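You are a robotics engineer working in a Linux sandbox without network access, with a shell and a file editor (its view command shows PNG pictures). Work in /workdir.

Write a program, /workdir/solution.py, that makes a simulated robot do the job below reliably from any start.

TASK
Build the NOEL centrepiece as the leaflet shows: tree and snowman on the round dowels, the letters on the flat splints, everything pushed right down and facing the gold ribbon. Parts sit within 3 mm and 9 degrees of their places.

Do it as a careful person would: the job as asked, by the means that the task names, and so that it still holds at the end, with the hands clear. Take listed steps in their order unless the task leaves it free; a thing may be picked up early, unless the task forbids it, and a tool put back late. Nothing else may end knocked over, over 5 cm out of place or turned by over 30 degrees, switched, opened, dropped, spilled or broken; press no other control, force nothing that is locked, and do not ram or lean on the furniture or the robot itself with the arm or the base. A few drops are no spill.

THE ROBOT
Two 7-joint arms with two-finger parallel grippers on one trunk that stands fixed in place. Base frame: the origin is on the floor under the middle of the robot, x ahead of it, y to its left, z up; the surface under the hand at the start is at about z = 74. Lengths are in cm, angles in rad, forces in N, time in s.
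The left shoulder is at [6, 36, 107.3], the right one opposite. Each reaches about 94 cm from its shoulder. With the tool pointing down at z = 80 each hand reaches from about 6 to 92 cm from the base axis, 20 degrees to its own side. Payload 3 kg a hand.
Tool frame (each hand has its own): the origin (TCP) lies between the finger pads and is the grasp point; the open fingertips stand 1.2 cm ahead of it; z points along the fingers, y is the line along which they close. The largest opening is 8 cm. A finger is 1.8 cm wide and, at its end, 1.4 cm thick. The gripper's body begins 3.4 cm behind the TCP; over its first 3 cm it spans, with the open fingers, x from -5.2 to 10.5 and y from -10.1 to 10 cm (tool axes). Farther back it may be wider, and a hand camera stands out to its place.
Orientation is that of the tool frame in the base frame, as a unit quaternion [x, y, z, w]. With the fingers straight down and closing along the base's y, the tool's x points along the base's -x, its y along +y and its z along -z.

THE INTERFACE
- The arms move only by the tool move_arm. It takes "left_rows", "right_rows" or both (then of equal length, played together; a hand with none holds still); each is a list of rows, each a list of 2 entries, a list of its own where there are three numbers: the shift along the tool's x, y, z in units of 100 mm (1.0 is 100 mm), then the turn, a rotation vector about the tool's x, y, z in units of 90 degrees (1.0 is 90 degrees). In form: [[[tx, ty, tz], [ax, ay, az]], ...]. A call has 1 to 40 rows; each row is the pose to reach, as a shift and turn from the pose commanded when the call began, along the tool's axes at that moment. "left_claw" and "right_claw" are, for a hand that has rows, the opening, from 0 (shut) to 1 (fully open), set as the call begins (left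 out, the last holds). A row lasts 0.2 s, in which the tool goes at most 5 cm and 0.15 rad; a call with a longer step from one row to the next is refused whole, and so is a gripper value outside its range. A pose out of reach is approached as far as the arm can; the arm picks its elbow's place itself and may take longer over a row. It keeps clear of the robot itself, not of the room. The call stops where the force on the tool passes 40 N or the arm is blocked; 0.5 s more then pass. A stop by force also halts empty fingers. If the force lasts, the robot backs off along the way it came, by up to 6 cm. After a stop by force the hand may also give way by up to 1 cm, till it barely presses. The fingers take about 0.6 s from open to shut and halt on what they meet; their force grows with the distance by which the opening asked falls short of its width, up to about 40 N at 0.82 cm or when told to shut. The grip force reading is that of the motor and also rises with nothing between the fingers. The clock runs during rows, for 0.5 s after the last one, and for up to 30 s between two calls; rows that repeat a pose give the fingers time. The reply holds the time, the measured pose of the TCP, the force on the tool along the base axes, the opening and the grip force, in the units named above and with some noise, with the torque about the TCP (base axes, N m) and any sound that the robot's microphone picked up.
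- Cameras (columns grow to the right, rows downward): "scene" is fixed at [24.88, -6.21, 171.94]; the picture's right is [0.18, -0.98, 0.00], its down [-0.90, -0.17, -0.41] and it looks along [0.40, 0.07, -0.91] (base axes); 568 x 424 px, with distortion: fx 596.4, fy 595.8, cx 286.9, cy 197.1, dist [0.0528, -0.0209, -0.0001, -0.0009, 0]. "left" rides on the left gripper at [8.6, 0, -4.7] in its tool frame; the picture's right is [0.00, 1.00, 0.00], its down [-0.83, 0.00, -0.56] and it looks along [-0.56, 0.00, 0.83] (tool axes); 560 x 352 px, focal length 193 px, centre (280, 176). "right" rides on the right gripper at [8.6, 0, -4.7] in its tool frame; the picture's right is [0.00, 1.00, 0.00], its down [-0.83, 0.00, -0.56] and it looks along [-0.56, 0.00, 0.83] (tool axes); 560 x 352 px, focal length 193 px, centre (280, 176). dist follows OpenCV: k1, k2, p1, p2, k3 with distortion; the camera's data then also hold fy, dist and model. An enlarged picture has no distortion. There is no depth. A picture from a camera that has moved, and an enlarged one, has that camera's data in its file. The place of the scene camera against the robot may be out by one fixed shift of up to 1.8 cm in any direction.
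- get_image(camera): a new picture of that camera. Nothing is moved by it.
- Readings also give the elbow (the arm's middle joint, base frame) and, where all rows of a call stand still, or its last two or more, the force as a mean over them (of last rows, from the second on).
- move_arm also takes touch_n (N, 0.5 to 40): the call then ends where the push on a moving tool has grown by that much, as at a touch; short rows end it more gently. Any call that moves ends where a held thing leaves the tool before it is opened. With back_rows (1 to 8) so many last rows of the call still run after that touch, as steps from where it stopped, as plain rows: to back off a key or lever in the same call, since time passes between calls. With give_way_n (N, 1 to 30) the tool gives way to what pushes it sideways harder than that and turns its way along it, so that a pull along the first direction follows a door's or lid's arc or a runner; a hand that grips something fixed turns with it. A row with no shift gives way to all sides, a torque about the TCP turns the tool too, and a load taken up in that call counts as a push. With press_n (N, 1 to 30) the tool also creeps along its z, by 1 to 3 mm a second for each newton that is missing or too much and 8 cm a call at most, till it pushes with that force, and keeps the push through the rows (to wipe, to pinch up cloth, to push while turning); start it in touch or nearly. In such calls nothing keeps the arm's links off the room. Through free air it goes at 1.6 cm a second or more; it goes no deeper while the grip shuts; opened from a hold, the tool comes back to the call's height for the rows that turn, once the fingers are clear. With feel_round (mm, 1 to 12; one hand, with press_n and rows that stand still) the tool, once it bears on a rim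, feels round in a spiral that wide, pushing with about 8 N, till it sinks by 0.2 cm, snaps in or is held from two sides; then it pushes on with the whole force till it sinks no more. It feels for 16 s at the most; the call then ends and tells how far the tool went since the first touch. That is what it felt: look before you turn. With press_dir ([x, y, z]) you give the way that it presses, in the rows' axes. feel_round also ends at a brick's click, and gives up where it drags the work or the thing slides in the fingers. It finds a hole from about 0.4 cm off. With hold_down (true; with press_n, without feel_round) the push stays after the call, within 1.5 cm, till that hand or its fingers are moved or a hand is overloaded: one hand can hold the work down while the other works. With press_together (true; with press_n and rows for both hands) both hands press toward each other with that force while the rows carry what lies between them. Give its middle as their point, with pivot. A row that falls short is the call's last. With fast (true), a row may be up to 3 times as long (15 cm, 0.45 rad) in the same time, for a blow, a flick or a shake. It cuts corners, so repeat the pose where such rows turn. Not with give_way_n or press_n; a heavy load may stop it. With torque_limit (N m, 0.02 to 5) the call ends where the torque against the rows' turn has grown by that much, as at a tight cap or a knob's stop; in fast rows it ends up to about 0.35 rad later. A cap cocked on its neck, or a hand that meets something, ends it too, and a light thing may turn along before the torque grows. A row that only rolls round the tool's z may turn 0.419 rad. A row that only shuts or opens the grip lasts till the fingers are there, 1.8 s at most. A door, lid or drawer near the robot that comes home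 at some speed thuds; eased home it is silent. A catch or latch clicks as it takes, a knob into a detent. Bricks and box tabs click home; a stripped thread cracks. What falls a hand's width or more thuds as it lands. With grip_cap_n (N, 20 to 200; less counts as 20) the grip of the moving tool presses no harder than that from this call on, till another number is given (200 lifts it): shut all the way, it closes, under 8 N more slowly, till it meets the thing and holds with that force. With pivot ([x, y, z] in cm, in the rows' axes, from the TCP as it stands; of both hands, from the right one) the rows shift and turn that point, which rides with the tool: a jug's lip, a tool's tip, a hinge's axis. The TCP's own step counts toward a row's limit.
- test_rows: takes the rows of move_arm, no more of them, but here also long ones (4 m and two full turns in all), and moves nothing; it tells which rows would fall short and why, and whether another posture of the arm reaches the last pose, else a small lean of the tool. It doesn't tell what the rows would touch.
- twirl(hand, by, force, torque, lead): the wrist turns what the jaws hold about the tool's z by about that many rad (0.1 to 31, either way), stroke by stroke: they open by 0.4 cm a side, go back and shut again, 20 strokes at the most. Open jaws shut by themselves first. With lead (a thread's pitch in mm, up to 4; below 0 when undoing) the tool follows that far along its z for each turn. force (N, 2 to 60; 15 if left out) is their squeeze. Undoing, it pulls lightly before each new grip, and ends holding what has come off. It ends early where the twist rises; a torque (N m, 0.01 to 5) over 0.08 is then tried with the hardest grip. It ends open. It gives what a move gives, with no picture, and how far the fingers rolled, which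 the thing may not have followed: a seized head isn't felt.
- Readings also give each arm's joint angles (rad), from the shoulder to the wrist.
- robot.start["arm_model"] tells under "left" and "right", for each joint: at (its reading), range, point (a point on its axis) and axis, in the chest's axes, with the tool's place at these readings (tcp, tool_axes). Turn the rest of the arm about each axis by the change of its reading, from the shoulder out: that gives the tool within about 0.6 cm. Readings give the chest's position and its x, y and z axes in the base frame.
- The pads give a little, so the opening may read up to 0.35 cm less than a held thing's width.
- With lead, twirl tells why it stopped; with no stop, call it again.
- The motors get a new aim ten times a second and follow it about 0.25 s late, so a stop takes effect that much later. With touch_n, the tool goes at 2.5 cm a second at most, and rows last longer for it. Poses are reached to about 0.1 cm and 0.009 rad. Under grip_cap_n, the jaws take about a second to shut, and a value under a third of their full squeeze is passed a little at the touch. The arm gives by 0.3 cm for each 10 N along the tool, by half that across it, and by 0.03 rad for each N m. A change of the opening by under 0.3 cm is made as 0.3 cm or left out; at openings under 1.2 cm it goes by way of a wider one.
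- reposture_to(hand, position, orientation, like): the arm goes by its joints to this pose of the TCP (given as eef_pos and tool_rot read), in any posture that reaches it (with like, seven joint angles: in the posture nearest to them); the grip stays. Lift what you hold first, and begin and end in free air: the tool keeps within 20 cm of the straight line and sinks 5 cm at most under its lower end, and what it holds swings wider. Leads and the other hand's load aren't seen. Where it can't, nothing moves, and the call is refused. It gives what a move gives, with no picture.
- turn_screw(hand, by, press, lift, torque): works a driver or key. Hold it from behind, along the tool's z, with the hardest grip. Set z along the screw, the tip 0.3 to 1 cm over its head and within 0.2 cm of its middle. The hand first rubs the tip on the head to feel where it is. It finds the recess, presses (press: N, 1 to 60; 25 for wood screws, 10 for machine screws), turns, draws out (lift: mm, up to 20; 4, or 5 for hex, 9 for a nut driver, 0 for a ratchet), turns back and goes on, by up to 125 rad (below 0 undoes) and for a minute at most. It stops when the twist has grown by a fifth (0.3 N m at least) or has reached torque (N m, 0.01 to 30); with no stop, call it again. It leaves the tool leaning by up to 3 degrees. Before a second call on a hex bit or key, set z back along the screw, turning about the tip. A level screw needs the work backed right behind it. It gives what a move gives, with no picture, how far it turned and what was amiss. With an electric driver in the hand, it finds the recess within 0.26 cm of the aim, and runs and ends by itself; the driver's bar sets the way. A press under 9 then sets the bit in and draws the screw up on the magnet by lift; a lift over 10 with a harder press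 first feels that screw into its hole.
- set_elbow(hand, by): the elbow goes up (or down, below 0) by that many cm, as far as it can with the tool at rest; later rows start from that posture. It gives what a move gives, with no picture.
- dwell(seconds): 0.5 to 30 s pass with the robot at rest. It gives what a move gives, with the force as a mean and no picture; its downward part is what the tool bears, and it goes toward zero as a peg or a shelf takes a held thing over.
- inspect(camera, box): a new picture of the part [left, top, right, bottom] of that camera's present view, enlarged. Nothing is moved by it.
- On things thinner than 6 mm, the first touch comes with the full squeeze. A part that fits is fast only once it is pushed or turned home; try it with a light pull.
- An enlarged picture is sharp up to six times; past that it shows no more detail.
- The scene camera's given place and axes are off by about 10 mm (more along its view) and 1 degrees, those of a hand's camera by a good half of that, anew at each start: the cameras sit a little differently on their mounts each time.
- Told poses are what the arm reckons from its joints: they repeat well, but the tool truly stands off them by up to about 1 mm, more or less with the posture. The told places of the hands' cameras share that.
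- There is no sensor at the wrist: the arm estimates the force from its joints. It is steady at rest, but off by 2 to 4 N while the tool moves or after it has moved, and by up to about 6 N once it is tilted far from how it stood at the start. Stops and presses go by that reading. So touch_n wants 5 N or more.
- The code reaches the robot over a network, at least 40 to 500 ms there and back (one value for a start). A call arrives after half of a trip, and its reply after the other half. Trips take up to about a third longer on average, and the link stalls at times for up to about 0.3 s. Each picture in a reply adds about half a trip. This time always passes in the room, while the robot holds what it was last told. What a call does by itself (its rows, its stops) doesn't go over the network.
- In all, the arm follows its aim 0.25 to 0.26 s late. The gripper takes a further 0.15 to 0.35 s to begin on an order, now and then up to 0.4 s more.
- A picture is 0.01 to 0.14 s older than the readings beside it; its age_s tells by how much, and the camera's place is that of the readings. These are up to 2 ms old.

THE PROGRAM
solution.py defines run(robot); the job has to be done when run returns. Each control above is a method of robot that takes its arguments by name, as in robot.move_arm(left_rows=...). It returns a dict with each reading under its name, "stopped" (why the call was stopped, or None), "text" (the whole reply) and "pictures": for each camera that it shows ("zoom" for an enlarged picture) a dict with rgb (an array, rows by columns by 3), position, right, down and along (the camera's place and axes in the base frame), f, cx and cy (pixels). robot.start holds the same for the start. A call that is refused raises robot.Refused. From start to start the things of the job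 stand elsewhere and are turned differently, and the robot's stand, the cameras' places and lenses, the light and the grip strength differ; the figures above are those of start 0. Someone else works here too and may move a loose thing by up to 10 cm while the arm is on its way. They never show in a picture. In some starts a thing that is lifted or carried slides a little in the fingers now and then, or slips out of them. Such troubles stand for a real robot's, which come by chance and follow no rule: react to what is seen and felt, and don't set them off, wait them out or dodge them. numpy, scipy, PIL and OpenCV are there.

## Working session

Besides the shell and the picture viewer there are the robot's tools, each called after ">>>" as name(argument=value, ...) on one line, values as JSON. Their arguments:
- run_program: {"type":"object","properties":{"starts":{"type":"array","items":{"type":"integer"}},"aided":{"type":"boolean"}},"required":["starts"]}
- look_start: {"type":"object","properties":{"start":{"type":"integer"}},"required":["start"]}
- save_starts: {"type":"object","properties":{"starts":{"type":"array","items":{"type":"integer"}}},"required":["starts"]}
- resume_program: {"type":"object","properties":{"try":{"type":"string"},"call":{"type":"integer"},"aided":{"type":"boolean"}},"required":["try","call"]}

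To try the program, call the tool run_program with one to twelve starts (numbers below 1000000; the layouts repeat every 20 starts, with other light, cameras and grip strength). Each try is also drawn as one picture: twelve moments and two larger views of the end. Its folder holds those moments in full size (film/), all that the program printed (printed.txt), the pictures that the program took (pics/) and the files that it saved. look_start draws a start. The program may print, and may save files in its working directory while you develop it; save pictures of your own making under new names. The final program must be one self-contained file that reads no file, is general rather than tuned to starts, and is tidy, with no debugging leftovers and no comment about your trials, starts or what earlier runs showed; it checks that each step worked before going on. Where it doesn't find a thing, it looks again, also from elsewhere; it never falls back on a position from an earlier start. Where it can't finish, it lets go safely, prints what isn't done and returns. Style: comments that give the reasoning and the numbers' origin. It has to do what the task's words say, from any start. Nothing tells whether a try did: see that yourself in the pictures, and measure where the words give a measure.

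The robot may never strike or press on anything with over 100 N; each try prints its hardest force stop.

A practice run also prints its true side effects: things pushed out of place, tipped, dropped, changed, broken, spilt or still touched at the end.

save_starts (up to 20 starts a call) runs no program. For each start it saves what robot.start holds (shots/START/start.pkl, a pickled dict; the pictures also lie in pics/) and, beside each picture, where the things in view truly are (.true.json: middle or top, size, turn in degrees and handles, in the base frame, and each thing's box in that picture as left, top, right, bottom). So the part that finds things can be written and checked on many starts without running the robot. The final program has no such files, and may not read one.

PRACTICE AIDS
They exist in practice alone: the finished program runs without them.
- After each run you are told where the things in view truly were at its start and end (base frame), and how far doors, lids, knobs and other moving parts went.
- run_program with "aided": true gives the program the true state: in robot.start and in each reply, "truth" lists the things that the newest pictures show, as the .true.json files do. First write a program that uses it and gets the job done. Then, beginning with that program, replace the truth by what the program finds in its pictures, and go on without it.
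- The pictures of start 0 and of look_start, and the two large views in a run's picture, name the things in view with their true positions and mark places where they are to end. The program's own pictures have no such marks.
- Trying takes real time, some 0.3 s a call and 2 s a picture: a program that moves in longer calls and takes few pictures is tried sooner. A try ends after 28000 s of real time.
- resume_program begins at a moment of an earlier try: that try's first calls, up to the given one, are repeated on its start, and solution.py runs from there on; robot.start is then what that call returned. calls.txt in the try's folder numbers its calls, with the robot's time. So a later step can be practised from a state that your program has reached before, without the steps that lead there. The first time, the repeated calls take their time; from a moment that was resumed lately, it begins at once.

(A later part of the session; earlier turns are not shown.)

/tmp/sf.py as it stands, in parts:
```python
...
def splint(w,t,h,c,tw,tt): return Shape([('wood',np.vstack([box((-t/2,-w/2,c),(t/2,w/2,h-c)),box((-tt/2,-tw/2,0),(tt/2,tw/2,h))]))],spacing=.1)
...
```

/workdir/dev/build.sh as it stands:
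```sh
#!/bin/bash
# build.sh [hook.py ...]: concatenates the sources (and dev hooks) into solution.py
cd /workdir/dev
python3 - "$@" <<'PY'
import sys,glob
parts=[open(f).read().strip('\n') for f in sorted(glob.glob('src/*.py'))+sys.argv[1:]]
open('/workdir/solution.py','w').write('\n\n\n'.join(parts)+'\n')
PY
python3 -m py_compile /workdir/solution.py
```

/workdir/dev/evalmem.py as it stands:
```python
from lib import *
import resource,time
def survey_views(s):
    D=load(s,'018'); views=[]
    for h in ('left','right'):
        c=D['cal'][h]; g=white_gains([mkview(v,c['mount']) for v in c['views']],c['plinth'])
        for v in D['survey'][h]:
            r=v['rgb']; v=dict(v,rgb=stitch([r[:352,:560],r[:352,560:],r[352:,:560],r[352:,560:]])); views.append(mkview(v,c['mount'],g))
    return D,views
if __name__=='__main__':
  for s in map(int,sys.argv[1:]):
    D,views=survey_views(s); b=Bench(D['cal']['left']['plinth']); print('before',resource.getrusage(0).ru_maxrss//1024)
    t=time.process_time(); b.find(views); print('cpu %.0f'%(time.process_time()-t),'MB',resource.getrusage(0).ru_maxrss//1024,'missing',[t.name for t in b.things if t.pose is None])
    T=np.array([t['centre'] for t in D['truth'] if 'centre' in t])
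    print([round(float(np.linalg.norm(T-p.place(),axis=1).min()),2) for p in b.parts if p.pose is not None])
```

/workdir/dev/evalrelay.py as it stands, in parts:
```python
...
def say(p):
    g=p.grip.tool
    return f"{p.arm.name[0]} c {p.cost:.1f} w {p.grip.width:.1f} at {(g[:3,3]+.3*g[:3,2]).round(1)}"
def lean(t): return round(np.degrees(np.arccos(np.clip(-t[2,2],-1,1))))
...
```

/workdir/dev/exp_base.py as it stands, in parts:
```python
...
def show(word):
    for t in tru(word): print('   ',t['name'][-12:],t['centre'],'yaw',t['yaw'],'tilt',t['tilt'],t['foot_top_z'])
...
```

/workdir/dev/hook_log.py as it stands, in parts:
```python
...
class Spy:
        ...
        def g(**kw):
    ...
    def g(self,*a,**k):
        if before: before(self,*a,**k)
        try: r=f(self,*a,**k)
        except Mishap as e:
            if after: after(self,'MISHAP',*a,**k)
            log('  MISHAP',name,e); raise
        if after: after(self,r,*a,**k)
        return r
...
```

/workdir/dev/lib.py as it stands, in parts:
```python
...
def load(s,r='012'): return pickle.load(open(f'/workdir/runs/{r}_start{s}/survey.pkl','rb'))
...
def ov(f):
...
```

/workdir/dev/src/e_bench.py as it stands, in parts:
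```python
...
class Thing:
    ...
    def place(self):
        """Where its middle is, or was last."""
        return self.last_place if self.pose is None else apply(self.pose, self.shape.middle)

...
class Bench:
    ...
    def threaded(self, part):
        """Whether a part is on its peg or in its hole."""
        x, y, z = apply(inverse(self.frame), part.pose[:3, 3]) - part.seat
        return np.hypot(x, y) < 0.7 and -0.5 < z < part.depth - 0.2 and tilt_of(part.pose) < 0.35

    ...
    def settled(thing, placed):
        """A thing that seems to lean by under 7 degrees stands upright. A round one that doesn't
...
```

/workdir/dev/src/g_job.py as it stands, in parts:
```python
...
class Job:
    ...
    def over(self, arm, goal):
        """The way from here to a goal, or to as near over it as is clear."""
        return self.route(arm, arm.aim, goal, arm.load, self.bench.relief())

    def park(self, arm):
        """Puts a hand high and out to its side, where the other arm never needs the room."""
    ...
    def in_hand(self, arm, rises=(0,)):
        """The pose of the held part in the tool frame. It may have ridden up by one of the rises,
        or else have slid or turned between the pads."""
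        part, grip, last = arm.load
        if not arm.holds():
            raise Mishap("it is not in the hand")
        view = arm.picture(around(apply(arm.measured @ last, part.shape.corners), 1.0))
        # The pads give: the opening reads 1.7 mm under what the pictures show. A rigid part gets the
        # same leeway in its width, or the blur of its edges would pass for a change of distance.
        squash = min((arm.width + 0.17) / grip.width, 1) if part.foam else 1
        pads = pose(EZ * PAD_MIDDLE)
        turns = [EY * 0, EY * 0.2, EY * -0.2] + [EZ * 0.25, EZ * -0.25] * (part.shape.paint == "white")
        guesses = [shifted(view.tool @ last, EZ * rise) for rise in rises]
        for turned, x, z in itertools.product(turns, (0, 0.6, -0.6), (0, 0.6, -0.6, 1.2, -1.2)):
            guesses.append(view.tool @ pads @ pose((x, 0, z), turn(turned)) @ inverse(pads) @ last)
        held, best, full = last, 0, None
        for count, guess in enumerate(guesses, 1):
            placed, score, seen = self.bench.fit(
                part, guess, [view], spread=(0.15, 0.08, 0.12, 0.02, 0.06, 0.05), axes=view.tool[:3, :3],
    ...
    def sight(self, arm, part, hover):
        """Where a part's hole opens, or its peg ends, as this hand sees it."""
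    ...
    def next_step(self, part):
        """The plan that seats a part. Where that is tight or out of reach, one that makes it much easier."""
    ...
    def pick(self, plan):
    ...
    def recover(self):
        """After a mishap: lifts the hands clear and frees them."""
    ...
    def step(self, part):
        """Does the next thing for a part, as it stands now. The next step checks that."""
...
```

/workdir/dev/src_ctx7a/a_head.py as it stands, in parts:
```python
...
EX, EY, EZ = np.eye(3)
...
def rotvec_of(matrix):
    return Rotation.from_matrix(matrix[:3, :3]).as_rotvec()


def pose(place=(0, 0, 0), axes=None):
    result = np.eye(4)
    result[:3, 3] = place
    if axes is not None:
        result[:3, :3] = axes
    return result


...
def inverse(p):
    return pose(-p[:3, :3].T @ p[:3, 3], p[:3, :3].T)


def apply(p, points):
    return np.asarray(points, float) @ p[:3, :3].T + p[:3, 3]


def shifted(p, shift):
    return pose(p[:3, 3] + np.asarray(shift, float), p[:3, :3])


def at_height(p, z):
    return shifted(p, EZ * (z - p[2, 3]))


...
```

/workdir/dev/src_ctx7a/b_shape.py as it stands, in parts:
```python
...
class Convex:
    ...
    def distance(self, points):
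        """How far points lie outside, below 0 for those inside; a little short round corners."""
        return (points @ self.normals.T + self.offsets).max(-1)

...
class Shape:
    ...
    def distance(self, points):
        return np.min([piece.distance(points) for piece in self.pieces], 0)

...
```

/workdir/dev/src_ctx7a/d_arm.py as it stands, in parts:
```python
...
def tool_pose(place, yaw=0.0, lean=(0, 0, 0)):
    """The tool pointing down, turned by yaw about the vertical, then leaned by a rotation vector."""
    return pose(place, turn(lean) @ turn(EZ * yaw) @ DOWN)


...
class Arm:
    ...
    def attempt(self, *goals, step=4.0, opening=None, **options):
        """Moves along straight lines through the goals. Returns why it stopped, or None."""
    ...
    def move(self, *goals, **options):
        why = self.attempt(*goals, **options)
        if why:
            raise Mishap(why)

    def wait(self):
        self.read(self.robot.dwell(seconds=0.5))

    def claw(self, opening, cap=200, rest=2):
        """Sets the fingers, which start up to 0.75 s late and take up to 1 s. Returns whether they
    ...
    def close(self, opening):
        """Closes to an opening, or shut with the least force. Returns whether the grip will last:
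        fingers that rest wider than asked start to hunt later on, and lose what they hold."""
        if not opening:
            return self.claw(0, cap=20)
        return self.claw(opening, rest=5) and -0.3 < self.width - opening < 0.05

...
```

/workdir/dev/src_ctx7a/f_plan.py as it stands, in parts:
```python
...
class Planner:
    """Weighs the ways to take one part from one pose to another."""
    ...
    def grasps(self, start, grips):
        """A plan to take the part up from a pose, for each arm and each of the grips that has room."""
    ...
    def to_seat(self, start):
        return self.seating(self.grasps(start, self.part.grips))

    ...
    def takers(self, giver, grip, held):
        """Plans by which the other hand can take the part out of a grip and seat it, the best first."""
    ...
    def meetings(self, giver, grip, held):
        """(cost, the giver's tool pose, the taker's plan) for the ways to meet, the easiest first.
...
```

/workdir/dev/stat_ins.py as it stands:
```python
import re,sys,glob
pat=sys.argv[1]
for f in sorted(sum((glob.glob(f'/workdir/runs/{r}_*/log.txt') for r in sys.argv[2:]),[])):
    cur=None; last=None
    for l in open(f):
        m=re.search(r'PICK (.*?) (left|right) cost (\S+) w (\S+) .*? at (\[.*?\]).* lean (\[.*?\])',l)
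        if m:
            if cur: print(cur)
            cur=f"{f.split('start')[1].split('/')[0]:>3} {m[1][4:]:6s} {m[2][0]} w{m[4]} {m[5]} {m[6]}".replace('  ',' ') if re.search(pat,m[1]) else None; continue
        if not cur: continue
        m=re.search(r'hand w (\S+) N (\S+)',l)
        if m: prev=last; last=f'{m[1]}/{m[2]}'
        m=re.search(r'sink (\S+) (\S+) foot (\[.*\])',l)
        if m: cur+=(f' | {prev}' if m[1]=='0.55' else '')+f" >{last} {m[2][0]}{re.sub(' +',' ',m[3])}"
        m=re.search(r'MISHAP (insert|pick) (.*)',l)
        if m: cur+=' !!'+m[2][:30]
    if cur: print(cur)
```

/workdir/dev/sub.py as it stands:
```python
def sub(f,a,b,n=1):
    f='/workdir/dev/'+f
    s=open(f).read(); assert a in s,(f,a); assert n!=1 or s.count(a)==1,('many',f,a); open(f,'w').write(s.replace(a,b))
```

View /tmp/m.png

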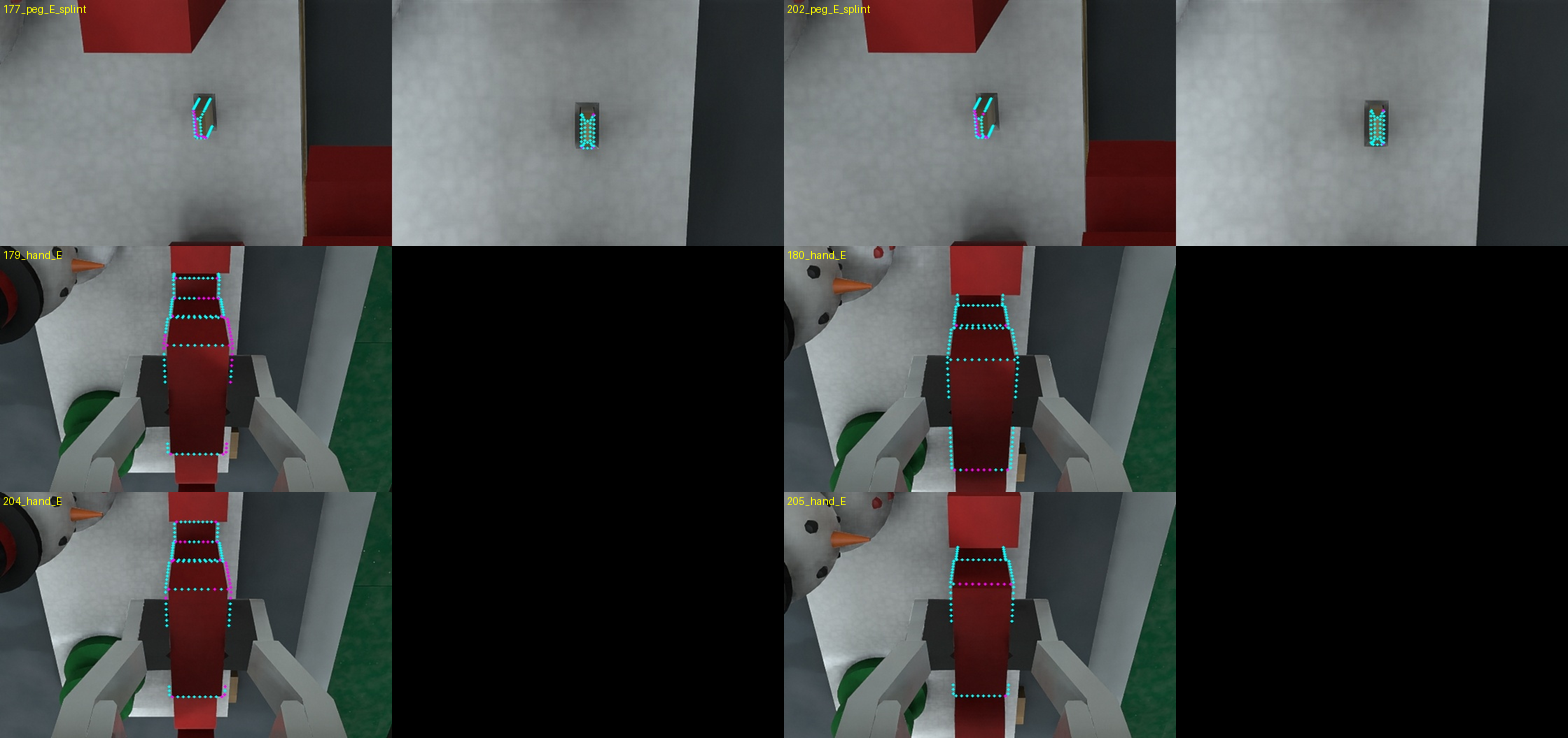

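```bash
cd /workdir/dev; cat > hook_exp.py <<'E'
# ---- dev hook: capture range of a letter's slot in a firm grip
def build(self):
    b=self.bench; splint,part=b.parts[12],b.parts[17]
    while not splint.done:
        splint.steps+=1
        try: self.step(splint)
        except Mishap as e: print(e); self.recover()
    part.grips=[g._replace(shut=0) for g in part.grips]
    plan=self.next_step(part); arm=plan.arm
    self.pick(plan)
    seat=plan.goal
    hover=shifted(seat@inverse(arm.load.pose),EZ*(part.depth+4))
    for axis,offs in ((0,(0,.04,-.04,.08,-.08,.12,-.12,.2)),(1,(.1,-.1,.2,-.2,.3,-.3))):
      for off in offs:
        entry=pose(self.sight(arm,part,hover),seat[:3,:3])
        arm.move(*self.over(arm,hover))
        e=shifted(entry,np.eye(3)[axis]*off)
        for h in (1.2,.35):
            tool=inverse(self.in_hand(arm)); arm.move(shifted(e,EZ*h)@tool,step=1.5,touch_n=8)
        F0=arm.force; out=[]
        for d in (0.0,0.15,0.3,0.45,0.6):
            why=arm.attempt(shifted(e,-EZ*d)@tool,step=.1,touch_n=10); arm.wait()
            out.append('%.2f:%.1f'%((arm.measured@inverse(tool)-e)[2,3],(arm.force-F0)[2]))
            if why or (arm.force-F0)[2]>8: break
        held=self.in_hand(arm,(0,.3,.6))
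        print('axis',axis,'off',off,out,'foot',(arm.measured@held-e)[:3,3].round(2),'w',arm.width,'peg',(entry[:3,3]-apply(b.frame,part.seat+EZ*part.depth)).round(2))
        if out[-1].startswith('-0.5') or out[-1].startswith('-0.6'):
            arm.claw(1.75)
        arm.move(at_height(arm.aim,hover[2,3]),step=.5)
        arm.close(0)
    return False
Job.build=build
E
python3 - <<'E'
from sub import sub
sub('src/g_job.py','''        # The pads give: the opening reads 1.7 mm under what the pictures show. A rigid part gets the
        # same leeway in its width, or the blur of its edges would pass for a change of distance.
        squash = min((arm.width + 0.17) / grip.width, 1) if part.foam else 1
''','''        # The pads give by 1 mm for each 10 N. A rigid part gets the same leeway in its width as
        # foam does, or the blur of its edges would pass for a change of distance.
        squash = min((arm.width + 0.01 * arm.squeeze) / grip.width, 1) if part.foam else 1
''')
E
./build.sh hook_log.py hook_exp.py
```

```text
(no output)
```

>>> run_program(starts=[4,31])

```text
start 4: the program ran to its end; ended at 776 s after 568 calls; force stops 0; side effects: noel e is still touched; picture: runs/041_start4/film.png
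truly, at the start (base frame, cm): round bamboo dowel middle [59.1, 18.9, 80.4], turned -90.0 degrees; round bamboo dowel middle [59.1, 15.0, 80.4], turned -90.0 degrees; flat bamboo splint middle [39.3, 21.8, 76.5], turned -90.0 degrees; flat bamboo splint middle [39.3, 19.2, 76.5], turned -90.0 degrees; largest green tree tier middle [50.8, 9.0, 75.9], turned -90.0 degrees; large green tree tier middle [34.9, 27.8, 75.9], turned 79.0 degrees; small green tree tier middle [33.3, -0.6, 75.7], turned -169.0 degrees; smallest green tree tier middle [42.8, 8.8, 75.9], turned -90.0 degrees; gold tree star middle [62.3, 13.7, 77.1], turned 97.0 degrees; snowman body middle [68.3, -35.5, 76.2], turned -165.0 degrees; snowman head middle [54.7, -34.7, 76.6], turned -124.0 degrees; black snowman hat middle [60.2, -46.2, 75.9], turned 101.0 degrees; red letter n middle [49.2, -43.6, 78.0], turned 164.0 degrees; red letter o middle [43.5, -29.1, 78.0], turned -63.0 degrees; red letter e middle [35.9, -46.1, 78.0], turned 28.0 degrees; red letter l middle [50.8, -27.9, 78.0], turned 93.0 degrees
truly, at the end (base frame, cm): round bamboo dowel middle [59.1, 18.9, 80.4], turned -90.0 degrees; round bamboo dowel middle [59.1, 15.0, 80.4], turned -90.0 degrees; flat bamboo splint middle [39.3, 21.8, 76.5], turned -90.0 degrees; flat bamboo splint middle [42.2, -13.4, 77.2], turned -90.0 degrees; flat bamboo splint middle [39.3, 16.6, 76.5], turned -90.0 degrees; flat bamboo splint middle [39.3, 14.0, 76.5], turned -90.0 degrees; largest green tree tier middle [50.8, 9.0, 75.9], turned -90.0 degrees; large green tree tier middle [34.9, 27.8, 75.9], turned 79.0 degrees; small green tree tier middle [33.3, -0.6, 75.7], turned -169.0 degrees; smallest green tree tier middle [42.8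, 8.8, 75.9], turned -90.0 degrees; gold tree star middle [62.3, 13.7, 77.1], turned 97.0 degrees; snowman body middle [68.3, -35.5, 76.2], turned -165.0 degrees; snowman head middle [54.7, -34.7, 76.6], turned -124.0 degrees; black snowman hat middle [60.2, -46.2, 75.9], turned 101.0 degrees; red letter n middle [49.2, -43.6, 78.0], turned 164.0 degrees; red letter o middle [43.4, -28.6, 78.0], turned -95.0 degrees
axis 0 off 0 ['0.02:2.6', '-0.04:3.3', '-0.09:5.4', '-0.16:7.4', '-0.21:9.2'] foot [ 0.02  0.06 -0.25] w 1.04 peg [ 0.04  0.09 -0.02]
axis 0 off 0.04 ['0.10:1.0', '-0.00:3.4', '-0.09:5.1', '-0.16:7.0', '-0.20:9.7'] foot [ 0.1   0.04 -0.2 ] w 1.04 peg [ 0.04  0.09 -0.02]
axis 0 off -0.04 ['0.05:0.5', '-0.07:2.7', '-0.11:3.7', '-0.16:6.8', '-0.22:10.1'] foot [ 0.18  0.03 -0.21] w 1.04 peg [ 0.04  0.09 -0.02]
axis 0 off 0.08 ['0.03:2.1', '-0.06:4.4', '-0.09:5.3', '-0.18:7.8', '-0.21:9.3'] foot [ 0.25 -0.06 -0.25] w 1.04 peg [ 0.04  0.09 -0.02]
axis 0 off -0.08 ['0.01:1.4', '-0.05:3.8', '-0.10:4.1', '-0.14:5.8', '-0.21:7.5'] foot [ 0.24 -0.05 -0.22] w 1.01 peg [ 0.04  0.09 -0.02]
axis 0 off 0.12 ['0.12:0.3', '-0.00:2.4', '-0.06:4.0', '-0.13:6.6', '-0.20:8.8'] foot [ 0.22  0.06 -0.2 ] w 1.04 peg [ 0.04  0.09 -0.02]
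axis 0 off -0.12 ['0.05:1.3', '-0.08:4.5', '-0.13:5.1', '-0.16:7.4', '-0.21:9.8'] foot [ 0.11 -0.02 -0.22] w 1.04 peg [ 0.04  0.09 -0.02]
axis 0 off 0.2 ['-0.04:1.8', '-0.10:2.5', '-0.15:3.5', '-0.19:5.1', '-0.27:7.9'] foot [ 0.2  -0.06 -0.23] w 1.01 peg [ 0.04  0.09 -0.02]
axis 1 off 0.1 ['0.17:1.4', '0.06:1.4', '-0.08:4.2', '-0.11:5.1', '-0.16:7.9'] foot [ 0.19 -0.02 -0.14] w 1.04 peg [ 0.04  0.09 -0.02]
axis 1 off -0.1 ['0.05:0.0', '0.01:2.5', '-0.02:4.7', '-0.16:5.7', '-0.21:7.6'] foot [ 0.17 -0.02 -0.18] w 1.01 peg [ 0.04  0.09 -0.02]
axis 1 off 0.2 ['-0.05:2.1', '-0.10:4.0', '-0.17:6.6', '-0.20:9.0'] foot [ 0.17 -0.13 -0.2 ] w 1.01 peg [ 0.04  0.09 -0.02]
axis 1 off -0.2 ['0.04:3.0', '-0.06:4.8', '-0.14:7.5', '-0.18:10.2'] foot [ 0.16 -0.06 -0.19] w 1.04 peg [ 0.04  0.09 -0.02]
axis 1 off 0.3 ['0.12:-0.2', '0.01:2.9', '-0.07:3.6', '-0.13:6.8', '-0.24:7.3'] foot [ 0.24 -0.03 -0.26] w 1.04 peg [ 0.04  0.09 -0.02]
axis 1 off -0.3 ['0.14:1.0', '0.02:1.6', '-0.08:2.3', '-0.12:3.4', '-0.16:5.9'] foot [ 0.17 -0.01 -0.16] w 1.04 peg [ 0.04  0.09 -0.02]
Not done: the tree's dowel, the snowman's dowel, the largest tier, the large tier, the small tier, the smallest tier, the star, the body, the head, the hat, the O's splint, the N's splint, the L's splint, the N, the L, the O, the E

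start 31: the program ran to its end; ended at 595 s after 573 calls; force stops 0; side effects: noel e is still touched; picture: runs/041_start31/film.png
truly, at the start (base frame, cm): round bamboo dowel middle [59.1, 28.9, 80.4], turned -90.0 degrees; round bamboo dowel middle [59.3, 25.1, 80.4], turned -90.0 degrees; flat bamboo splint middle [39.3, 31.8, 76.5], turned -90.0 degrees; flat bamboo splint middle [39.3, 29.2, 76.5], turned -90.0 degrees; flat bamboo splint middle [39.3, 26.6, 76.5], turned -90.0 degrees; flat bamboo splint middle [39.3, 24.0, 76.5], turned -90.0 degrees; largest green tree tier middle [50.8, 19.0, 75.9], turned -90.0 degrees; large green tree tier middle [34.9, 16.2, 75.9], turned 63.0 degrees; small green tree tier middle [62.8, 33.5, 75.9], turned -44.0 degrees; smallest green tree tier middle [47.0, 24.6, 75.9], turned 89.0 degrees; gold tree star middle [59.2, 17.0, 77.1], turned -90.0 degrees; snowman body middle [57.9, -12.0, 77.1], turned 65.0 degrees; snowman head middle [59.4, -25.1, 76.6], turned -146.0 degrees; black snowman hat middle [60.7, -31.1, 75.9], turned -90.0 degrees; red letter n middle [49.8, -29.4, 78.0], turned -90.0 degrees; red letter o middle [45.2, -21.0, 78.0], turned -26.0 degrees
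truly, at the end (base frame, cm): round bamboo dowel middle [59.1, 28.9, 80.4], turned -90.0 degrees; round bamboo dowel middle [59.3, 25.1, 80.4], turned -90.0 degrees; flat bamboo splint middle [39.3, 31.8, 76.5], turned -90.0 degrees; flat bamboo splint middle [42.1, -3.4, 77.2], turned -90.0 degrees; flat bamboo splint middle [39.3, 26.6, 76.5], turned -90.0 degrees; flat bamboo splint middle [39.3, 24.0, 76.5], turned -90.0 degrees; largest green tree tier middle [50.8, 19.0, 75.9], turned -90.0 degrees; large green tree tier middle [34.9, 16.2, 75.9], turned 63.0 degrees; small green tree tier middle [62.8, 33.5, 75.9], turned -44.0 degrees; smallest green tree tier middle [47.0, 24.6, 75.9], turned 89.0 degrees; gold tree star middle [59.2, 17.0, 77.1], turned -90.0 degrees; snowman body middle [57.9, -12.0, 77.1], turned 65.0 degrees; snowman head middle [59.4, -25.1, 76.6], turned -146.0 degrees; black snowman hat middle [60.7, -31.1, 75.9], turned -90.0 degrees; red letter n middle [49.8, -29.4, 78.0], turned -90.0 degrees; red letter o middle [45.2, -21.0, 78.0], turned -26.0 degrees
axis 0 off 0 ['0.02:0.8', '-0.12:0.6', '-0.22:2.4', '-0.26:4.0', '-0.31:6.3'] foot [ 0.09  0.1  -0.29] w 0.99 peg [-0.19 -0.04  0.12]
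axis 0 off 0.04 ['0.08:0.0', '-0.13:-0.7', '-0.28:1.0', '-0.31:2.2', '-0.36:3.5'] foot [-0.02  0.01 -0.33] w 0.99 peg [-0.13 -0.05  0.19]
axis 0 off -0.04 ['0.03:0.7', '-0.08:1.6', '-0.17:3.5', '-0.21:5.0', '-0.28:6.6'] foot [ 0.08  0.15 -0.29] w 0.99 peg [-0.13 -0.04  0.19]
axis 0 off 0.08 ['0.04:0.1', '-0.08:1.6', '-0.20:3.7', '-0.24:5.6', '-0.27:7.5'] foot [ 0.09 -0.03 -0.26] w 0.99 peg [-0.15 -0.03  0.18]
axis 0 off -0.08 ['0.07:1.2', '-0.07:1.6', '-0.11:3.7', '-0.21:4.9', '-0.29:6.9'] foot [ 0.13  0.13 -0.3 ] w 0.99 peg [-0.12 -0.02  0.2 ]
axis 0 off 0.12 ['0.04:0.2', '-0.03:2.4', '-0.13:4.0', '-0.17:6.4', '-0.22:7.8'] foot [ 0.04  0.07 -0.25] w 0.99 peg [-0.14  0.01  0.13]
axis 0 off -0.12 ['0.07:-0.4', '-0.04:2.5', '-0.10:3.5', '-0.18:6.1', '-0.25:8.5'] foot [ 0.11  0.11 -0.27] w 0.99 peg [-0.12  0.03  0.11]
axis 0 off 0.2 ['0.07:0.5', '-0.04:0.9', '-0.13:3.1', '-0.17:4.9', '-0.25:8.1'] foot [ 0.03  0.14 -0.23] w 0.99 peg [-0.13 -0.    0.15]
axis 1 off 0.1 ['0.02:0.1', '-0.10:2.3', '-0.18:3.6', '-0.23:5.9', '-0.26:8.1'] foot [ 0.06  0.16 -0.29] w 0.99 peg [-0.14  0.05  0.18]
axis 1 off -0.1 ['0.05:0.4', '-0.10:0.2', '-0.21:1.7', '-0.31:4.3', '-0.35:5.9'] foot [ 0.03  0.07 -0.35] w 0.99 peg [-0.12  0.06  0.18]
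axis 1 off 0.2 ['0.10:0.2', '-0.03:0.7', '-0.07:2.3', '-0.18:4.0', '-0.25:6.8'] foot [ 0.03  0.11 -0.23] w 0.99 peg [-0.08  0.06  0.15]
axis 1 off -0.2 ['0.03:-0.3', '-0.10:-0.3', '-0.22:1.8', '-0.28:3.3', '-0.32:6.4'] foot [ 0.04  0.12 -0.36] w 0.99 peg [-0.14  0.06  0.17]
axis 1 off 0.3 ['0.01:1.0', '-0.04:3.0', '-0.14:4.9', '-0.21:7.0', '-0.27:9.4'] foot [ 0.02  0.12 -0.28] w 0.99 peg [-0.08  0.07  0.14]
axis 1 off -0.3 ['0.08:-0.1', '-0.06:0.9', '-0.16:3.4', '-0.22:5.1', '-0.26:7.8'] foot [-0.01  0.11 -0.28] w 0.99 peg [-0.13  0.04  0.17]
Not done: the tree's dowel, the snowman's dowel, the largest tier, the large tier, the small tier, the smallest tier, the star, the body, the head, the hat, the O's splint, the N's splint, the L's splint, the N, the L, the O, the E
```

```bash
cd /workdir/dev; python3 stat_ins.py 'the [NOEL]$' 037 039 | sed 's/\[0\. /[/; s/ \+/ /g' | cut -c1-260
```

```text
 28 N r w2.0 [0. 5.3] [-24. 0.] | 2.0/6.0 >2.0/5.8 T[0.05 0.03 0.06] >2.0/6.7 T[0.02 0.03 0.11]
 28 L r w1.6 [1.4 5.2] [ -0. -12.] | 1.43/2.3 >1.4/1.6 F[0.08 0.08 0.47] | 1.4/2.3 >1.4/1.8 F[ 0.01 -0.03 0.48] !!it has slid too far in the fin
 28 L r w1.6 [1.4 5.2] [ -0. -12.] | 1.38/3.4 >1.32/2.2 F[ 0.07 -0.02 0.41] | 1.32/1.5 >1.32/1.8 F[ 0.06 -0.08 0.46] !!it has slid too far in the fin
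 28 L r w1.6 [1.4 5.2] [ -0. -12.] | 1.43/2.0 >1.4/2.0 T[ 0.01 -0.1 0.23] >1.43/1.8 F[ 0.03 -0.06 0.87] !!it has slid too far in the fin
 28 L r w1.6 [1.4 5.2] [ -0. -12.] | 1.5/4.2 >1.48/3.2 T[-0.03 -0.06 0.1 ] >1.48/3.2 T[-0.09 -0.02 0.15]
 28 O r w2.0 [ 0. -0.8 5.3] [12. -0.] | 2.0/9.0 >2.0/8.4 T[ 0.03 -0.06 0. ] >2.0/8.3 T[ 0.01 -0. 0.08]
 28 E r w2.0 [0. 5.3] [-12. 0.] | 1.73/2.1 >1.7/1.6 T[ 0.01 -0.18 0.03] >1.73/1.7 T[-0.02 -0.06 0.04]
 32 N r w5.1 [ 0. -1.8 5. ] [ -0. -12.] | 3.86/2.8 >3.86/2.9 T[0.04 0.16 0.26] >4.79/1.1 F[0.04 0.23 0.73] !!the N's splint is not in its p
 33 N r w5.1 [ 0. -1.8 5. ] [ -0. -12.] | 4.37/1.3 >4.33/1.1 T[-0.02 0.08 0.3 ] >4.33/1.9 F[-0.03 0.09 1.04] | 4.37/1.6 >4.37/1.2 T[0.05 0.11 0.32] >4.37/1.9 F[0.03 0.08 1.06] | 4.37/1.8 >4.33/1.6 T[0.15 0. 0.23] >4.37/2.4 T[0.22 0.02 0.65]
 33 L r w1.6 [1.4 5.2] [ -0. -12.] | 1.41/3.4 >1.41/2.0 T[-0.03 0.04 0.21] >1.48/4.8 T[ 0.07 -0.06 0.11]
 33 O r w2.0 [0. 5.3] [12. -0.] | 1.81/3.8 >1.81/3.6 T[ 0.06 -0.04 0.04] >1.78/1.4 T[ 0.01 -0.04 0.1 ]
 33 E r w2.0 [0. 5.3] [ 0. -0.]
 33 E r w2.0 [0. 5.3] [-12. 0.] | 1.63/2.6 >1.66/3.4 T[-0.02 0.19 -0.17] >1.66/4.4 T[-0.03 -0.03 0.05]
 31 N r w2.0 [ 0. -3.6 5.3] [ 0. -0.]
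 31 N r w2.0 [0. 5.3] [-24. -0.] | 1.96/8.8 >1.93/8.4 T[ 0.04 -0.01 -0.01] >1.93/7.4 T[ 0.03 -0.02 0.14]
 31 L r w1.6 [1.4 5.2] [ 0. -12.] | 1.42/1.6 >1.48/3.5 T[-0.01 -0.06 0.18] >1.48/4.2 T[ 0.01 -0.06 0.27]
 31 O r w2.0 [0.8 5.3] [12. 0.] | 1.96/7.9 >1.96/8.0 T[ 0.04 0.22 -0.12] >1.93/6.5 T[-0. 0.16 0.11]
 31 E r w2.0 [0. 5.3] [-12. -0.] | 1.82/2.6 >1.76/1.2 F[0.12 0.02 0.53] | 1.76/2.0 >1.76/1.7 F[-0.01 0.06 0.48] | 1.8/2.8 >1.76/1.9 F[-0.04 0.06 0.53] | 1.78/2.7 >1.78/1.7 F[-0.1 0.01 0.55] !!it has slid too far in the fin
 31 E r w2.0 [0. 5.3] [-12. -0.] | 1.73/2.3 >1.73/2.3 T[ 0.02 -0.29 0.16] >1.69/1.5 T[ 0.01 -0.16 0.15]
 34 N r w2.0 [0. 5.3] [-24. -0.] | 2.0/6.3 >2.0/6.3 T[ 0.03 0.02 -0.05] >2.0/6.8 T[0.03 0.01 0.09]
 34 L r w1.6 [1.4 5.2] [ 0. -12.] | 1.44/2.5 >1.48/2.6 T[-0.02 -0.02 0.09] >1.48/2.3 T[ 0. -0.02 0.24]
 34 O r w2.0 [0.8 5.8] [ 0. -0.] | 2.0/6.3 >2.0/5.9 T[ 0.02 -0.14 0.17] >2.0/6.4 T[ 0.04 -0.06 0.15]
 34 E r w2.0 [0. 5.3] [ 0. -0.]
 34 E r w2.0 [1.4 5.3] [ 0. -0.] | 2.0/5.4 >2.0/5.1 T[-0.01 -0. -0.15] >1.85/2.1 T[-0.05 0.03 0.2 ]
 35 N r w2.0 [0. 5.3] [-24. -0.] | 2.0/4.5 >2.0/4.4 T[-0.08 -0.05 -0.01] >2.0/4.0 T[-0. -0.08 0.1 ]
 35 L r w2.0 [1.4 5.3] [ 0. -0.]
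 35 L r w1.6 [1.4 5.2] [ 0. -12.] | 1.46/2.1 >1.43/1.4 F[-0.06 -0.03 0.52] !!the L's splint is not in its p
 37 N r w2.0 [0. 5.3] [ 0. -0.]
 37 N r w2.0 [0. 5.3] [-24. -0.] | 1.87/8.9 >1.83/2.9 T[ 0.05 -0.08 -0.29] >1.95/8.0 T[ 0.03 -0.12 0.18]
 37 L r w1.6 [1.4 5.2] [ 0. -12.] | 1.44/2.5 >1.4/1.8 T[-0.04 -0.12 0.29] >1.48/4.0 F[-0.05 -0.06 0.7 ] !!the L's splint is not in its p
 38 N r w2.0 [0. 5.3] [-24. 0.] | 2.0/6.3 >2.0/6.6 T[ 0.01 0.06 -0.02] >2.0/6.7 T[0.01 0.01 0. ]
 38 L r w1.6 [1.4 5.2] [ -0. -12.] | 1.41/2.1 >1.48/3.2 T[-0.04 0.02 0.1 ] >1.48/3.6 T[0.06 0.04 0.01]
 38 O r w2.0 [0. 5.3] [12. -0.] | 1.89/3.8 >1.89/4.2 T[-0.03 -0.2 0.26] >1.89/3.3 T[-0.05 0.01 0.04]
 38 E r w2.0 [1.4 5.3] [ 0. -0.] !!it is not in the hand
 39 O r w2.0 [0. 5.3] [ 8. -8.]
 40 N r w2.0 [0. 5.3] [-24. 0.] !!the arm fell short
 40 N r w2.0 [0. 5.3] [-24. 0.] !!the arm fell short
 40 N r w2.0 [0. 5.3] [-24. 0.] !!the arm fell short
 40 N r w5.1 [-0.3 -1.8 1.5] [-0. 0.] | 1.87/5.5 >1.8/3.7 F[ 0.02 -0.49 0.55] | 1.8/3.2 >1.84/4.0 F[-0.08 1.62 0.77] !!it has slid too far in the fin
 40 N l w2.0 [ 0. -4. 1.6] [-0. -0.]
```

```bash
cd /workdir/dev; cat > hook_exp.py <<'E'
# ---- dev hook: tracking error
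def work(self):
    arm=self.arms[1]; rng=np.random.default_rng(1)
    self.park(self.arms[0])
    for trial in range(8):
        base=tool_pose((rng.uniform(38,57),rng.uniform(-15,10),96),1.57*(trial%4<3),EY*rng.choice((0,.2)))
        o=dict(touch_n=8) if trial%2 else {}
        arm.move(shifted(base,(*rng.uniform(-5,5,2),10)))
        arm.move(shifted(base,EZ*10)); out=[]
        for h,step in ((1.2,1.5),(.35,1.5),(0,.12),(-.55,.12),(-1.1,.25)):
            g=shifted(base,EZ*h); arm.move(g,step=step,**o); e1=(arm.measured-g)[:3,3]; r1=rotvec_of(arm.measured@inverse(g)); arm.wait(); e2=(arm.measured-g)[:3,3]
            out.append(f'{(100*e1).round().astype(int)}{(100*e2).round().astype(int)}')
        print(trial,bool(o),*out,(1000*r1).round())
Job.work=work
E
./build.sh hook_log.py hook_exp.py
```

```text
(no output)
```

>>> run_program(starts=[4,31])

```text
start 4: the program ran to its end; ended at 154 s after 98 calls; force stops 0; side effects: none; picture: runs/042_start4/film.png
truly, at the start (base frame, cm): round bamboo dowel middle [59.1, 18.9, 80.4], turned -90.0 degrees; round bamboo dowel middle [59.1, 15.0, 80.4], turned -90.0 degrees; flat bamboo splint middle [39.3, 21.8, 76.5], turned -90.0 degrees; flat bamboo splint middle [39.3, 19.2, 76.5], turned -90.0 degrees; largest green tree tier middle [50.8, 9.0, 75.9], turned -90.0 degrees; large green tree tier middle [34.9, 27.8, 75.9], turned 79.0 degrees; small green tree tier middle [33.3, -0.6, 75.7], turned -169.0 degrees; smallest green tree tier middle [42.8, 8.8, 75.9], turned -90.0 degrees; gold tree star middle [62.3, 13.7, 77.1], turned 97.0 degrees; snowman body middle [68.3, -35.5, 76.2], turned -165.0 degrees; snowman head middle [54.7, -34.7, 76.6], turned -124.0 degrees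; black snowman hat middle [60.2, -46.2, 75.9], turned 101.0 degrees; red letter n middle [49.2, -43.6, 78.0], turned 164.0 degrees; red letter o middle [43.5, -29.1, 78.0], turned -63.0 degrees; red letter e middle [35.9, -46.1, 78.0], turned 28.0 degrees; red letter l middle [50.8, -27.9, 78.0], turned 93.0 degrees
truly, at the end (base frame, cm): round bamboo dowel middle [59.1, 18.9, 80.4], turned -90.0 degrees; round bamboo dowel middle [59.1, 15.0, 80.4], turned -90.0 degrees; flat bamboo splint middle [39.3, 21.8, 76.5], turned -90.0 degrees; flat bamboo splint middle [39.3, 19.2, 76.5], turned -90.0 degrees; flat bamboo splint middle [39.3, 16.6, 76.5], turned -90.0 degrees; flat bamboo splint middle [39.3, 14.0, 76.5], turned -90.0 degrees; largest green tree tier middle [50.8, 9.0, 75.9], turned -90.0 degrees; large green tree tier middle [34.9, 27.8, 75.9], turned 79.0 degrees; small green tree tier middle [33.3, -0.6, 75.7], turned -169.0 degrees; smallest green tree tier middle [42.8, 8.8, 75.9], turned -90.0 degrees; gold tree star middle [62.3, 13.7, 77.1], turned 97.0 degrees; snowman body middle [68.3, -35.5, 76.2], turned -165.0 degrees; snowman head middle [54.7, -34.7, 76.6], turned -124.0 degrees; black snowman hat middle [60.2, -46.2, 75.9], turned 101.0 degrees; red letter n middle [49.2, -43.6, 78.0], turned 164.0 degrees; red letter o middle [43.5, -29.1, 78.0], turned -63.0 degrees
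0 False [-4  1 -5][-3  1 -3] [ 4 -6  4][ 4 -5  5] [-1  5  0][-1  5  1] [-2  4  5][-1  4  6] [0 4 4][0 4 5] [ 8.  3. -2.]
1 True [-4 -3  6][-5 -3  6] [-2 -4  4][-2 -4  4] [ 0 -3  2][ 0 -3  4] [-1  0  2][-1  1  3] [ 4 -5 -1][ 4 -4  0] [-4.  1. -2.]
2 False [ 0 -5 -2][ 1 -5 -1] [ 1 -4  4][ 1 -4  5] [ 0 -6  5][ 1 -6  6] [ 0 -1 -5][ 0 -1 -4] [ 3 -2  3][ 4 -2  4] [-2. -0. -3.]
3 True [7 1 1][8 1 3] [ 5 -1  4][ 6 -1  4] [ 3 -1 -3][ 3 -1 -2] [3 1 1][3 1 2] [ 4  1 -2][ 4  1 -1] [ 6.  2. -5.]
4 False [ 3  3 -2][3 3 0] [-3 -6  0][-2 -6  2] [-3 -7  2][-2 -7  4] [ 0 -5  4][ 0 -5  5] [-3 -5  2][-3 -5  3] [ 7.  1. -2.]
5 True [-3 11  1][-2 11  3] [ 1 12  5][ 1 12  6] [ 0 11  6][ 0 11  8] [-2 13  8][-2 13  9] [ 0 13 -1][ 0 13  1] [ 3. -2. -4.]
6 False [7 4 0][7 5 2] [ 0 -3  1][ 0 -3  1] [-1 -1 -1][ 0 -1  0] [ 3 -1 -4][ 3  0 -3] [ 3 -2  0][ 3 -2  0] [-1. -4. -2.]
7 True [-1  2 -1][-1  1  0] [-4 -2 -2][-4 -2 -1] [-4  0  0][-3  0  1] [-4 -2  3][-3 -2  4] [-3  1  2][-2  1  3] [-2.  0. -4.]

start 31: the program ran to its end; ended at 148 s after 98 calls; force stops 0; side effects: none; picture: runs/042_start31/film.png
truly, at the start (base frame, cm): round bamboo dowel middle [59.1, 28.9, 80.4], turned -90.0 degrees; round bamboo dowel middle [59.3, 25.1, 80.4], turned -90.0 degrees; flat bamboo splint middle [39.3, 31.8, 76.5], turned -90.0 degrees; flat bamboo splint middle [39.3, 29.2, 76.5], turned -90.0 degrees; flat bamboo splint middle [39.3, 26.6, 76.5], turned -90.0 degrees; flat bamboo splint middle [39.3, 24.0, 76.5], turned -90.0 degrees; largest green tree tier middle [50.8, 19.0, 75.9], turned -90.0 degrees; large green tree tier middle [34.9, 16.2, 75.9], turned 63.0 degrees; small green tree tier middle [62.8, 33.5, 75.9], turned -44.0 degrees; smallest green tree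 tier middle [47.0, 24.6, 75.9], turned 89.0 degrees; gold tree star middle [59.2, 17.0, 77.1], turned -90.0 degrees; snowman body middle [57.9, -12.0, 77.1], turned 65.0 degrees; snowman head middle [59.4, -25.1, 76.6], turned -146.0 degrees; black snowman hat middle [60.7, -31.1, 75.9], turned -90.0 degrees; red letter n middle [49.8, -29.4, 78.0], turned -90.0 degrees; red letter o middle [45.2, -21.0, 78.0], turned -26.0 degrees
truly, at the end (base frame, cm): round bamboo dowel middle [59.1, 28.9, 80.4], turned -90.0 degrees; round bamboo dowel middle [59.3, 25.1, 80.4], turned -90.0 degrees; flat bamboo splint middle [39.3, 31.8, 76.5], turned -90.0 degrees; flat bamboo splint middle [39.3, 29.2, 76.5], turned -90.0 degrees; flat bamboo splint middle [39.3, 26.6, 76.5], turned -90.0 degrees; flat bamboo splint middle [39.3, 24.0, 76.5], turned -90.0 degrees; largest green tree tier middle [50.8, 19.0, 75.9], turned -90.0 degrees; large green tree tier middle [34.9, 16.2, 75.9], turned 63.0 degrees; small green tree tier middle [62.8, 33.5, 75.9], turned -44.0 degrees; smallest green tree tier middle [47.0, 24.6, 75.9], turned 89.0 degrees; gold tree star middle [59.2, 17.0, 77.1], turned -90.0 degrees; snowman body middle [57.9, -12.0, 77.1], turned 65.0 degrees; snowman head middle [59.4, -25.1, 76.6], turned -146.0 degrees; black snowman hat middle [60.7, -31.1, 75.9], turned -90.0 degrees; red letter n middle [49.8, -29.4, 78.0], turned -90.0 degrees; red letter o middle [45.2, -21.0, 78.0], turned -26.0 degrees
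0 False [ 6  0 -5][ 7  0 -2] [-4  0  4][-4  0  3] [0 3 3][0 3 4] [-1  1  6][-1  1  8] [-2  3  8][-1  3 10] [ 4.  1. -2.]
1 True [ 5 -1 -6][ 6 -1 -4] [ 5  0 -5][ 6 -1 -4] [ 5  2 -6][ 5  2 -5] [ 2 -1 -7][ 2 -1 -4] [ 6  1 -3][ 7  1 -1] [-1. -1. -2.]
2 False [  4  -1 -10][ 5 -1 -9] [ 0 -4 -2][ 0 -4  0] [ 2 -4  9][ 2 -4 10] [ 2 -6  3][ 3 -5  4] [ 2 -4  1][ 2 -4  3] [ 1. -0. -1.]
3 True [ 0 -7  2][ 0 -8  4] [ 0 -7  5][ 1 -7  5] [ 2 -5  5][ 2 -5  6] [ 0 -6  3][ 1 -6  5] [ 2 -6 -1][ 3 -6  0] [ 2.  4. -2.]
4 False [-3 -1  0][-3 -1  1] [-3 -2  5][-3 -2  6] [-4 -2  5][-4 -1  5] [-3  1  8][-3  1  9] [-1 -4  6][-1 -3  7] [-4.  1.  2.]
5 True [6 0 5][7 1 7] [ 5 -1  3][ 4 -1  4] [8 2 2][8 3 3] [10  2  2][10  2  3] [7 1 4][7 2 6] [ 0. -2.  1.]
6 False [ 5 -1  1][ 5 -1  3] [ 2 -4 -4][ 2 -3 -2] [-1 -2  4][ 0 -2  5] [ 2 -1  1][ 2 -1  2] [ 4 -2  0][ 5 -2  1] [ 1.  1. -8.]
7 True [-2  6 -1][-2  6  1] [-2  4 -2][-2  5  0] [-4  5  1][-4  5  1] [ 0  5 -2][ 0  5 -1] [-2  4  2][-2  4  4] [ 2. -2. -0.]
```

```bash
cd /workdir/dev; cat > evalstep.py <<'E'
from evalrelay import *
for f in sys.argv[1:]:
    d=ov(glob.glob(f)[0]); b=d['bench']; part=d['part']; part.pose=b.settled(part,d['X'])
    for p in b.parts: p.done=p is not part and p.pose is not None and b.threaded(p)
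    P=Planner(b,arms,part); print(part.name,part.place(),part.pose[:3,:3].round(2).tolist())
    G=P.grasps(part.pose,part.spares); print('direct',len(P.to_seat(part.pose)),'spare grasps',len(G))
    for g in G[:10]:
        T=list(P.takers(g.arm,g.grip,inverse(g.grip.tool)))
        print('  ',say(g),'lean',lean(g.start@g.grip.tool),'takers',len(T),'of',len(P.seatings[[a for a in arms if a is not g.arm][0]]),'meet',len(P.meetings(g.arm,g.grip,inverse(g.grip.tool))))
E
python3 evalstep.py '../runs/039_start38/ov/201_*.pkl'; grep -n "test" ../runs/039_start38/log.txt | sed -n '/ 13[3-9][0-9] /p' | head -30 | cut -c1-200
```

```text
the E [ 34.762 -13.65   75.821] [[0.0, -0.1, -0.99], [0.0, 0.99, -0.1], [1.0, -0.0, 0.0]]
direct 0 spare grasps 22
   r c 0.6 w 4.5 at [0.3 0.  5.3] lean 0 takers 0 of 7 meet 0
   r c 0.7 w 4.5 at [0.3 0.  5.2] lean 15 takers 0 of 7 meet 0
   l c 0.8 w 4.5 at [0.3 0.  5.3] lean 0 takers 0 of 15 meet 0
   l c 0.9 w 4.5 at [0.3 0.  5.4] lean 15 takers 0 of 15 meet 0
   l c 0.9 w 4.5 at [0.3 0.  5.2] lean 15 takers 0 of 15 meet 0
   r c 0.9 w 4.5 at [0.3 0.  5.4] lean 15 takers 0 of 7 meet 0
   l c 1.1 w 4.5 at [ 0.3 -0.   5.4] lean 30 takers 0 of 15 meet 0
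   r c 1.4 w 4.5 at [ 0.3 -0.   5.4] lean 30 takers 0 of 7 meet 0
   r c 1.4 w 4.5 at [0.7 0.  5.3] lean 0 takers 0 of 7 meet 0
   r c 1.5 w 4.5 at [0.7 0.  5.1] lean 15 takers 0 of 7 meet 0
```

```bash
cd /workdir/dev; awk '$1>=900 && $1<=925' ../runs/039_start40/log.txt | cut -c1-260; grep -n "^ *9[012][0-9]\b" ../runs/039_start40/calls.txt | cut -c1-200 | head -30; cat src/c_xplinth.py | head -30
```

```text
 900  1014   examine the L's splint (array([ 0.13,  0.04, -0.05]), 'yaw -179.9 tilt 0.9') [136] sc 0.92 seen 10
 900  1014 == BUILD 14 the N
 903  1020 PICK the N right cost 3.13 w 2.0 open 3.4 at [0.  0.  5.3] from [ 60.4 -30.1  77.9] yaw -70 to [57.2  5.6 77.6] yaw 90 lean [-24.   0.] rise 0.00 q [ 0.99 -1.21 -0.78  2.17 -0.78  1.92  0.32]
 906  1024    refit the N True [137] sc 0.99 seen 19 d [ 0.02 -0.02  0.02] r [-0.   0.   0.1] n1
 909  1028    refit the N True [138] sc 0.98 seen 19 d [ 0.01 -0.01  0.02] r [0.  0.1 0. ] n1
 915  1036    close 1.75 True 1.7 2.2
 916  1036    hand w 1.7 N 2.2 rel [-0.    0.02  0.06] [0.1 0.  0. ] [139] sc 0.99 seen 16 n 1 z 80.51 F [-0.9  1.8  1.4]
 919  1040    hand w 1.7 N 2.4 rel [-0.05  0.02  0.26] [ 0.1 -0.4  0. ] [140] sc 0.99 seen 17 n 1 z 87.92 F [ 1.   2.5 -0.2]
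 920  1040    test right row 7: joint 1 at its end (1 is at the shoulder); short by 4.5 cm and 0.367 rad; another posture of the arm re
 921  1040    test right row 6: joint 1 at its end (1 is at the shoulder); short by 2.7 cm and 0.192 rad; another posture of the arm re
 922  1040    test right row 6: joint 1 at its end (1 is at the shoulder); short by 0.6 cm and 0.052 rad; another posture of the arm re
 922  1040    sight [ 0.2   0.08 -0.1 ] [141] sc 0.00 seen 0 d [0. 0. 0.] r [0. 0. 0.] n1
 923  1046    play the arm fell short miss 5.49 0.412 trim [-0.06 -0.11 -0.07]
 923  1046   MISHAP insert the arm fell short
 923  1046   MISHAP step the arm fell short
 925  1049 PUT AWAY
900:900 1014.3 s inspect
901:901 1015.0 s test_rows
902:902 1020.1 s move_arm
903:903 1020.3 s test_rows
904:904 1024.4 s move_arm
905:905 1024.5 s get_image
906:906 1024.6 s inspect
907:907 1025.9 s move_arm
908:908 1028.3 s move_arm
909:909 1028.4 s inspect
910:910 1030.2 s move_arm
911:911 1031.3 s dwell
912:912 1032.4 s dwell
913:913 1033.5 s dwell
914:914 1034.8 s dwell
915:915 1035.9 s dwell
916:916 1036.0 s inspect
917:917 1038.0 s move_arm
918:918 1039.5 s move_arm
919:919 1039.5 s inspect
920:920 1039.8 s test_rows
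921:921 1039.9 s test_rows
922:922 1040.1 s test_rows
923:923 1046.2 s move_arm
924:924 1047.4 s move_arm
925:925 1048.6 s move_arm
926:926 1048.9 s test_rows
927:927 1053.1 s move_arm
928:928 1053.2 s test_rows
929:929 1056.8 s move_arm
# ---------------------------------------------------------------- the plinth and the cameras' mounts

# The plinth's frame lies in the middle of its top, x away from the gold ribbon, y to the left.
PLINTH_SIZE = (12.4, 25.6, 2.8)
PLINTH_TOP = 77.7  # a first guess: the table's 74, the board's 0.9 and the plinth's 2.8
HOLES = np.array([[2.5, 7.19, 0], [2.5, -7.19, 0],
                  [-3.69, 10.65, 0], [-3.69, 2.56, 0], [-3.69, -3.45, 0], [-3.69, -9.09, 0]])
BORES = HOLES - (0, 0, 0.12)  # a hole turns dark under its chamfer
BOARD_TOP, TABLE_TOP = -2.8, -3.7
PLINTH = Shape([("white", box((-6.2, -12.8, BOARD_TOP), (6.2, 12.8, 0)))], spacing=0.5)
# The board, with the brackets that hold the plinth's corners.
BOARD = Shape([("dark", box((-12, -38, TABLE_TOP - 3), (18, 38, BOARD_TOP)))]
              + [("wood", box((4.0 * s, 10.2 * t, BOARD_TOP), (7.2 * s, 13.8 * t, BOARD_TOP + 0.95)))
                 for s in (-1, 1) for t in (-1, 1)], spacing=1)


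def guess_plinth(views):
    """The bright rectangle of the plinth's size that has darker ground on all four sides."""
    cell, best = 0.4, (0, None)
    steps = np.arange(-45, 45, cell)
    grid = np.stack([*np.meshgrid(steps, steps, indexing="ij"), np.zeros((len(steps),) * 2)], -1)
    nx, ny, band = round(PLINTH_SIZE[0] / cell), round(PLINTH_SIZE[1] / cell), 4
    logs = [np.log(v.rgb.min(2).astype(np.float32) + 10) for v in views]
    for yaw in np.radians(np.arange(-88, 90, 4)):
        frame = pose((52, 0, PLINTH_TOP), turn(EZ * yaw))
        score = 0
        for view, image in zip(views, logs):
            pixels = view.project(apply(frame, grid))
            flat = sample(image, pixels)
            across, along = cv2.blur(flat, (ny - band, band)), cv2.blur(flat, (band, nx - band))
```

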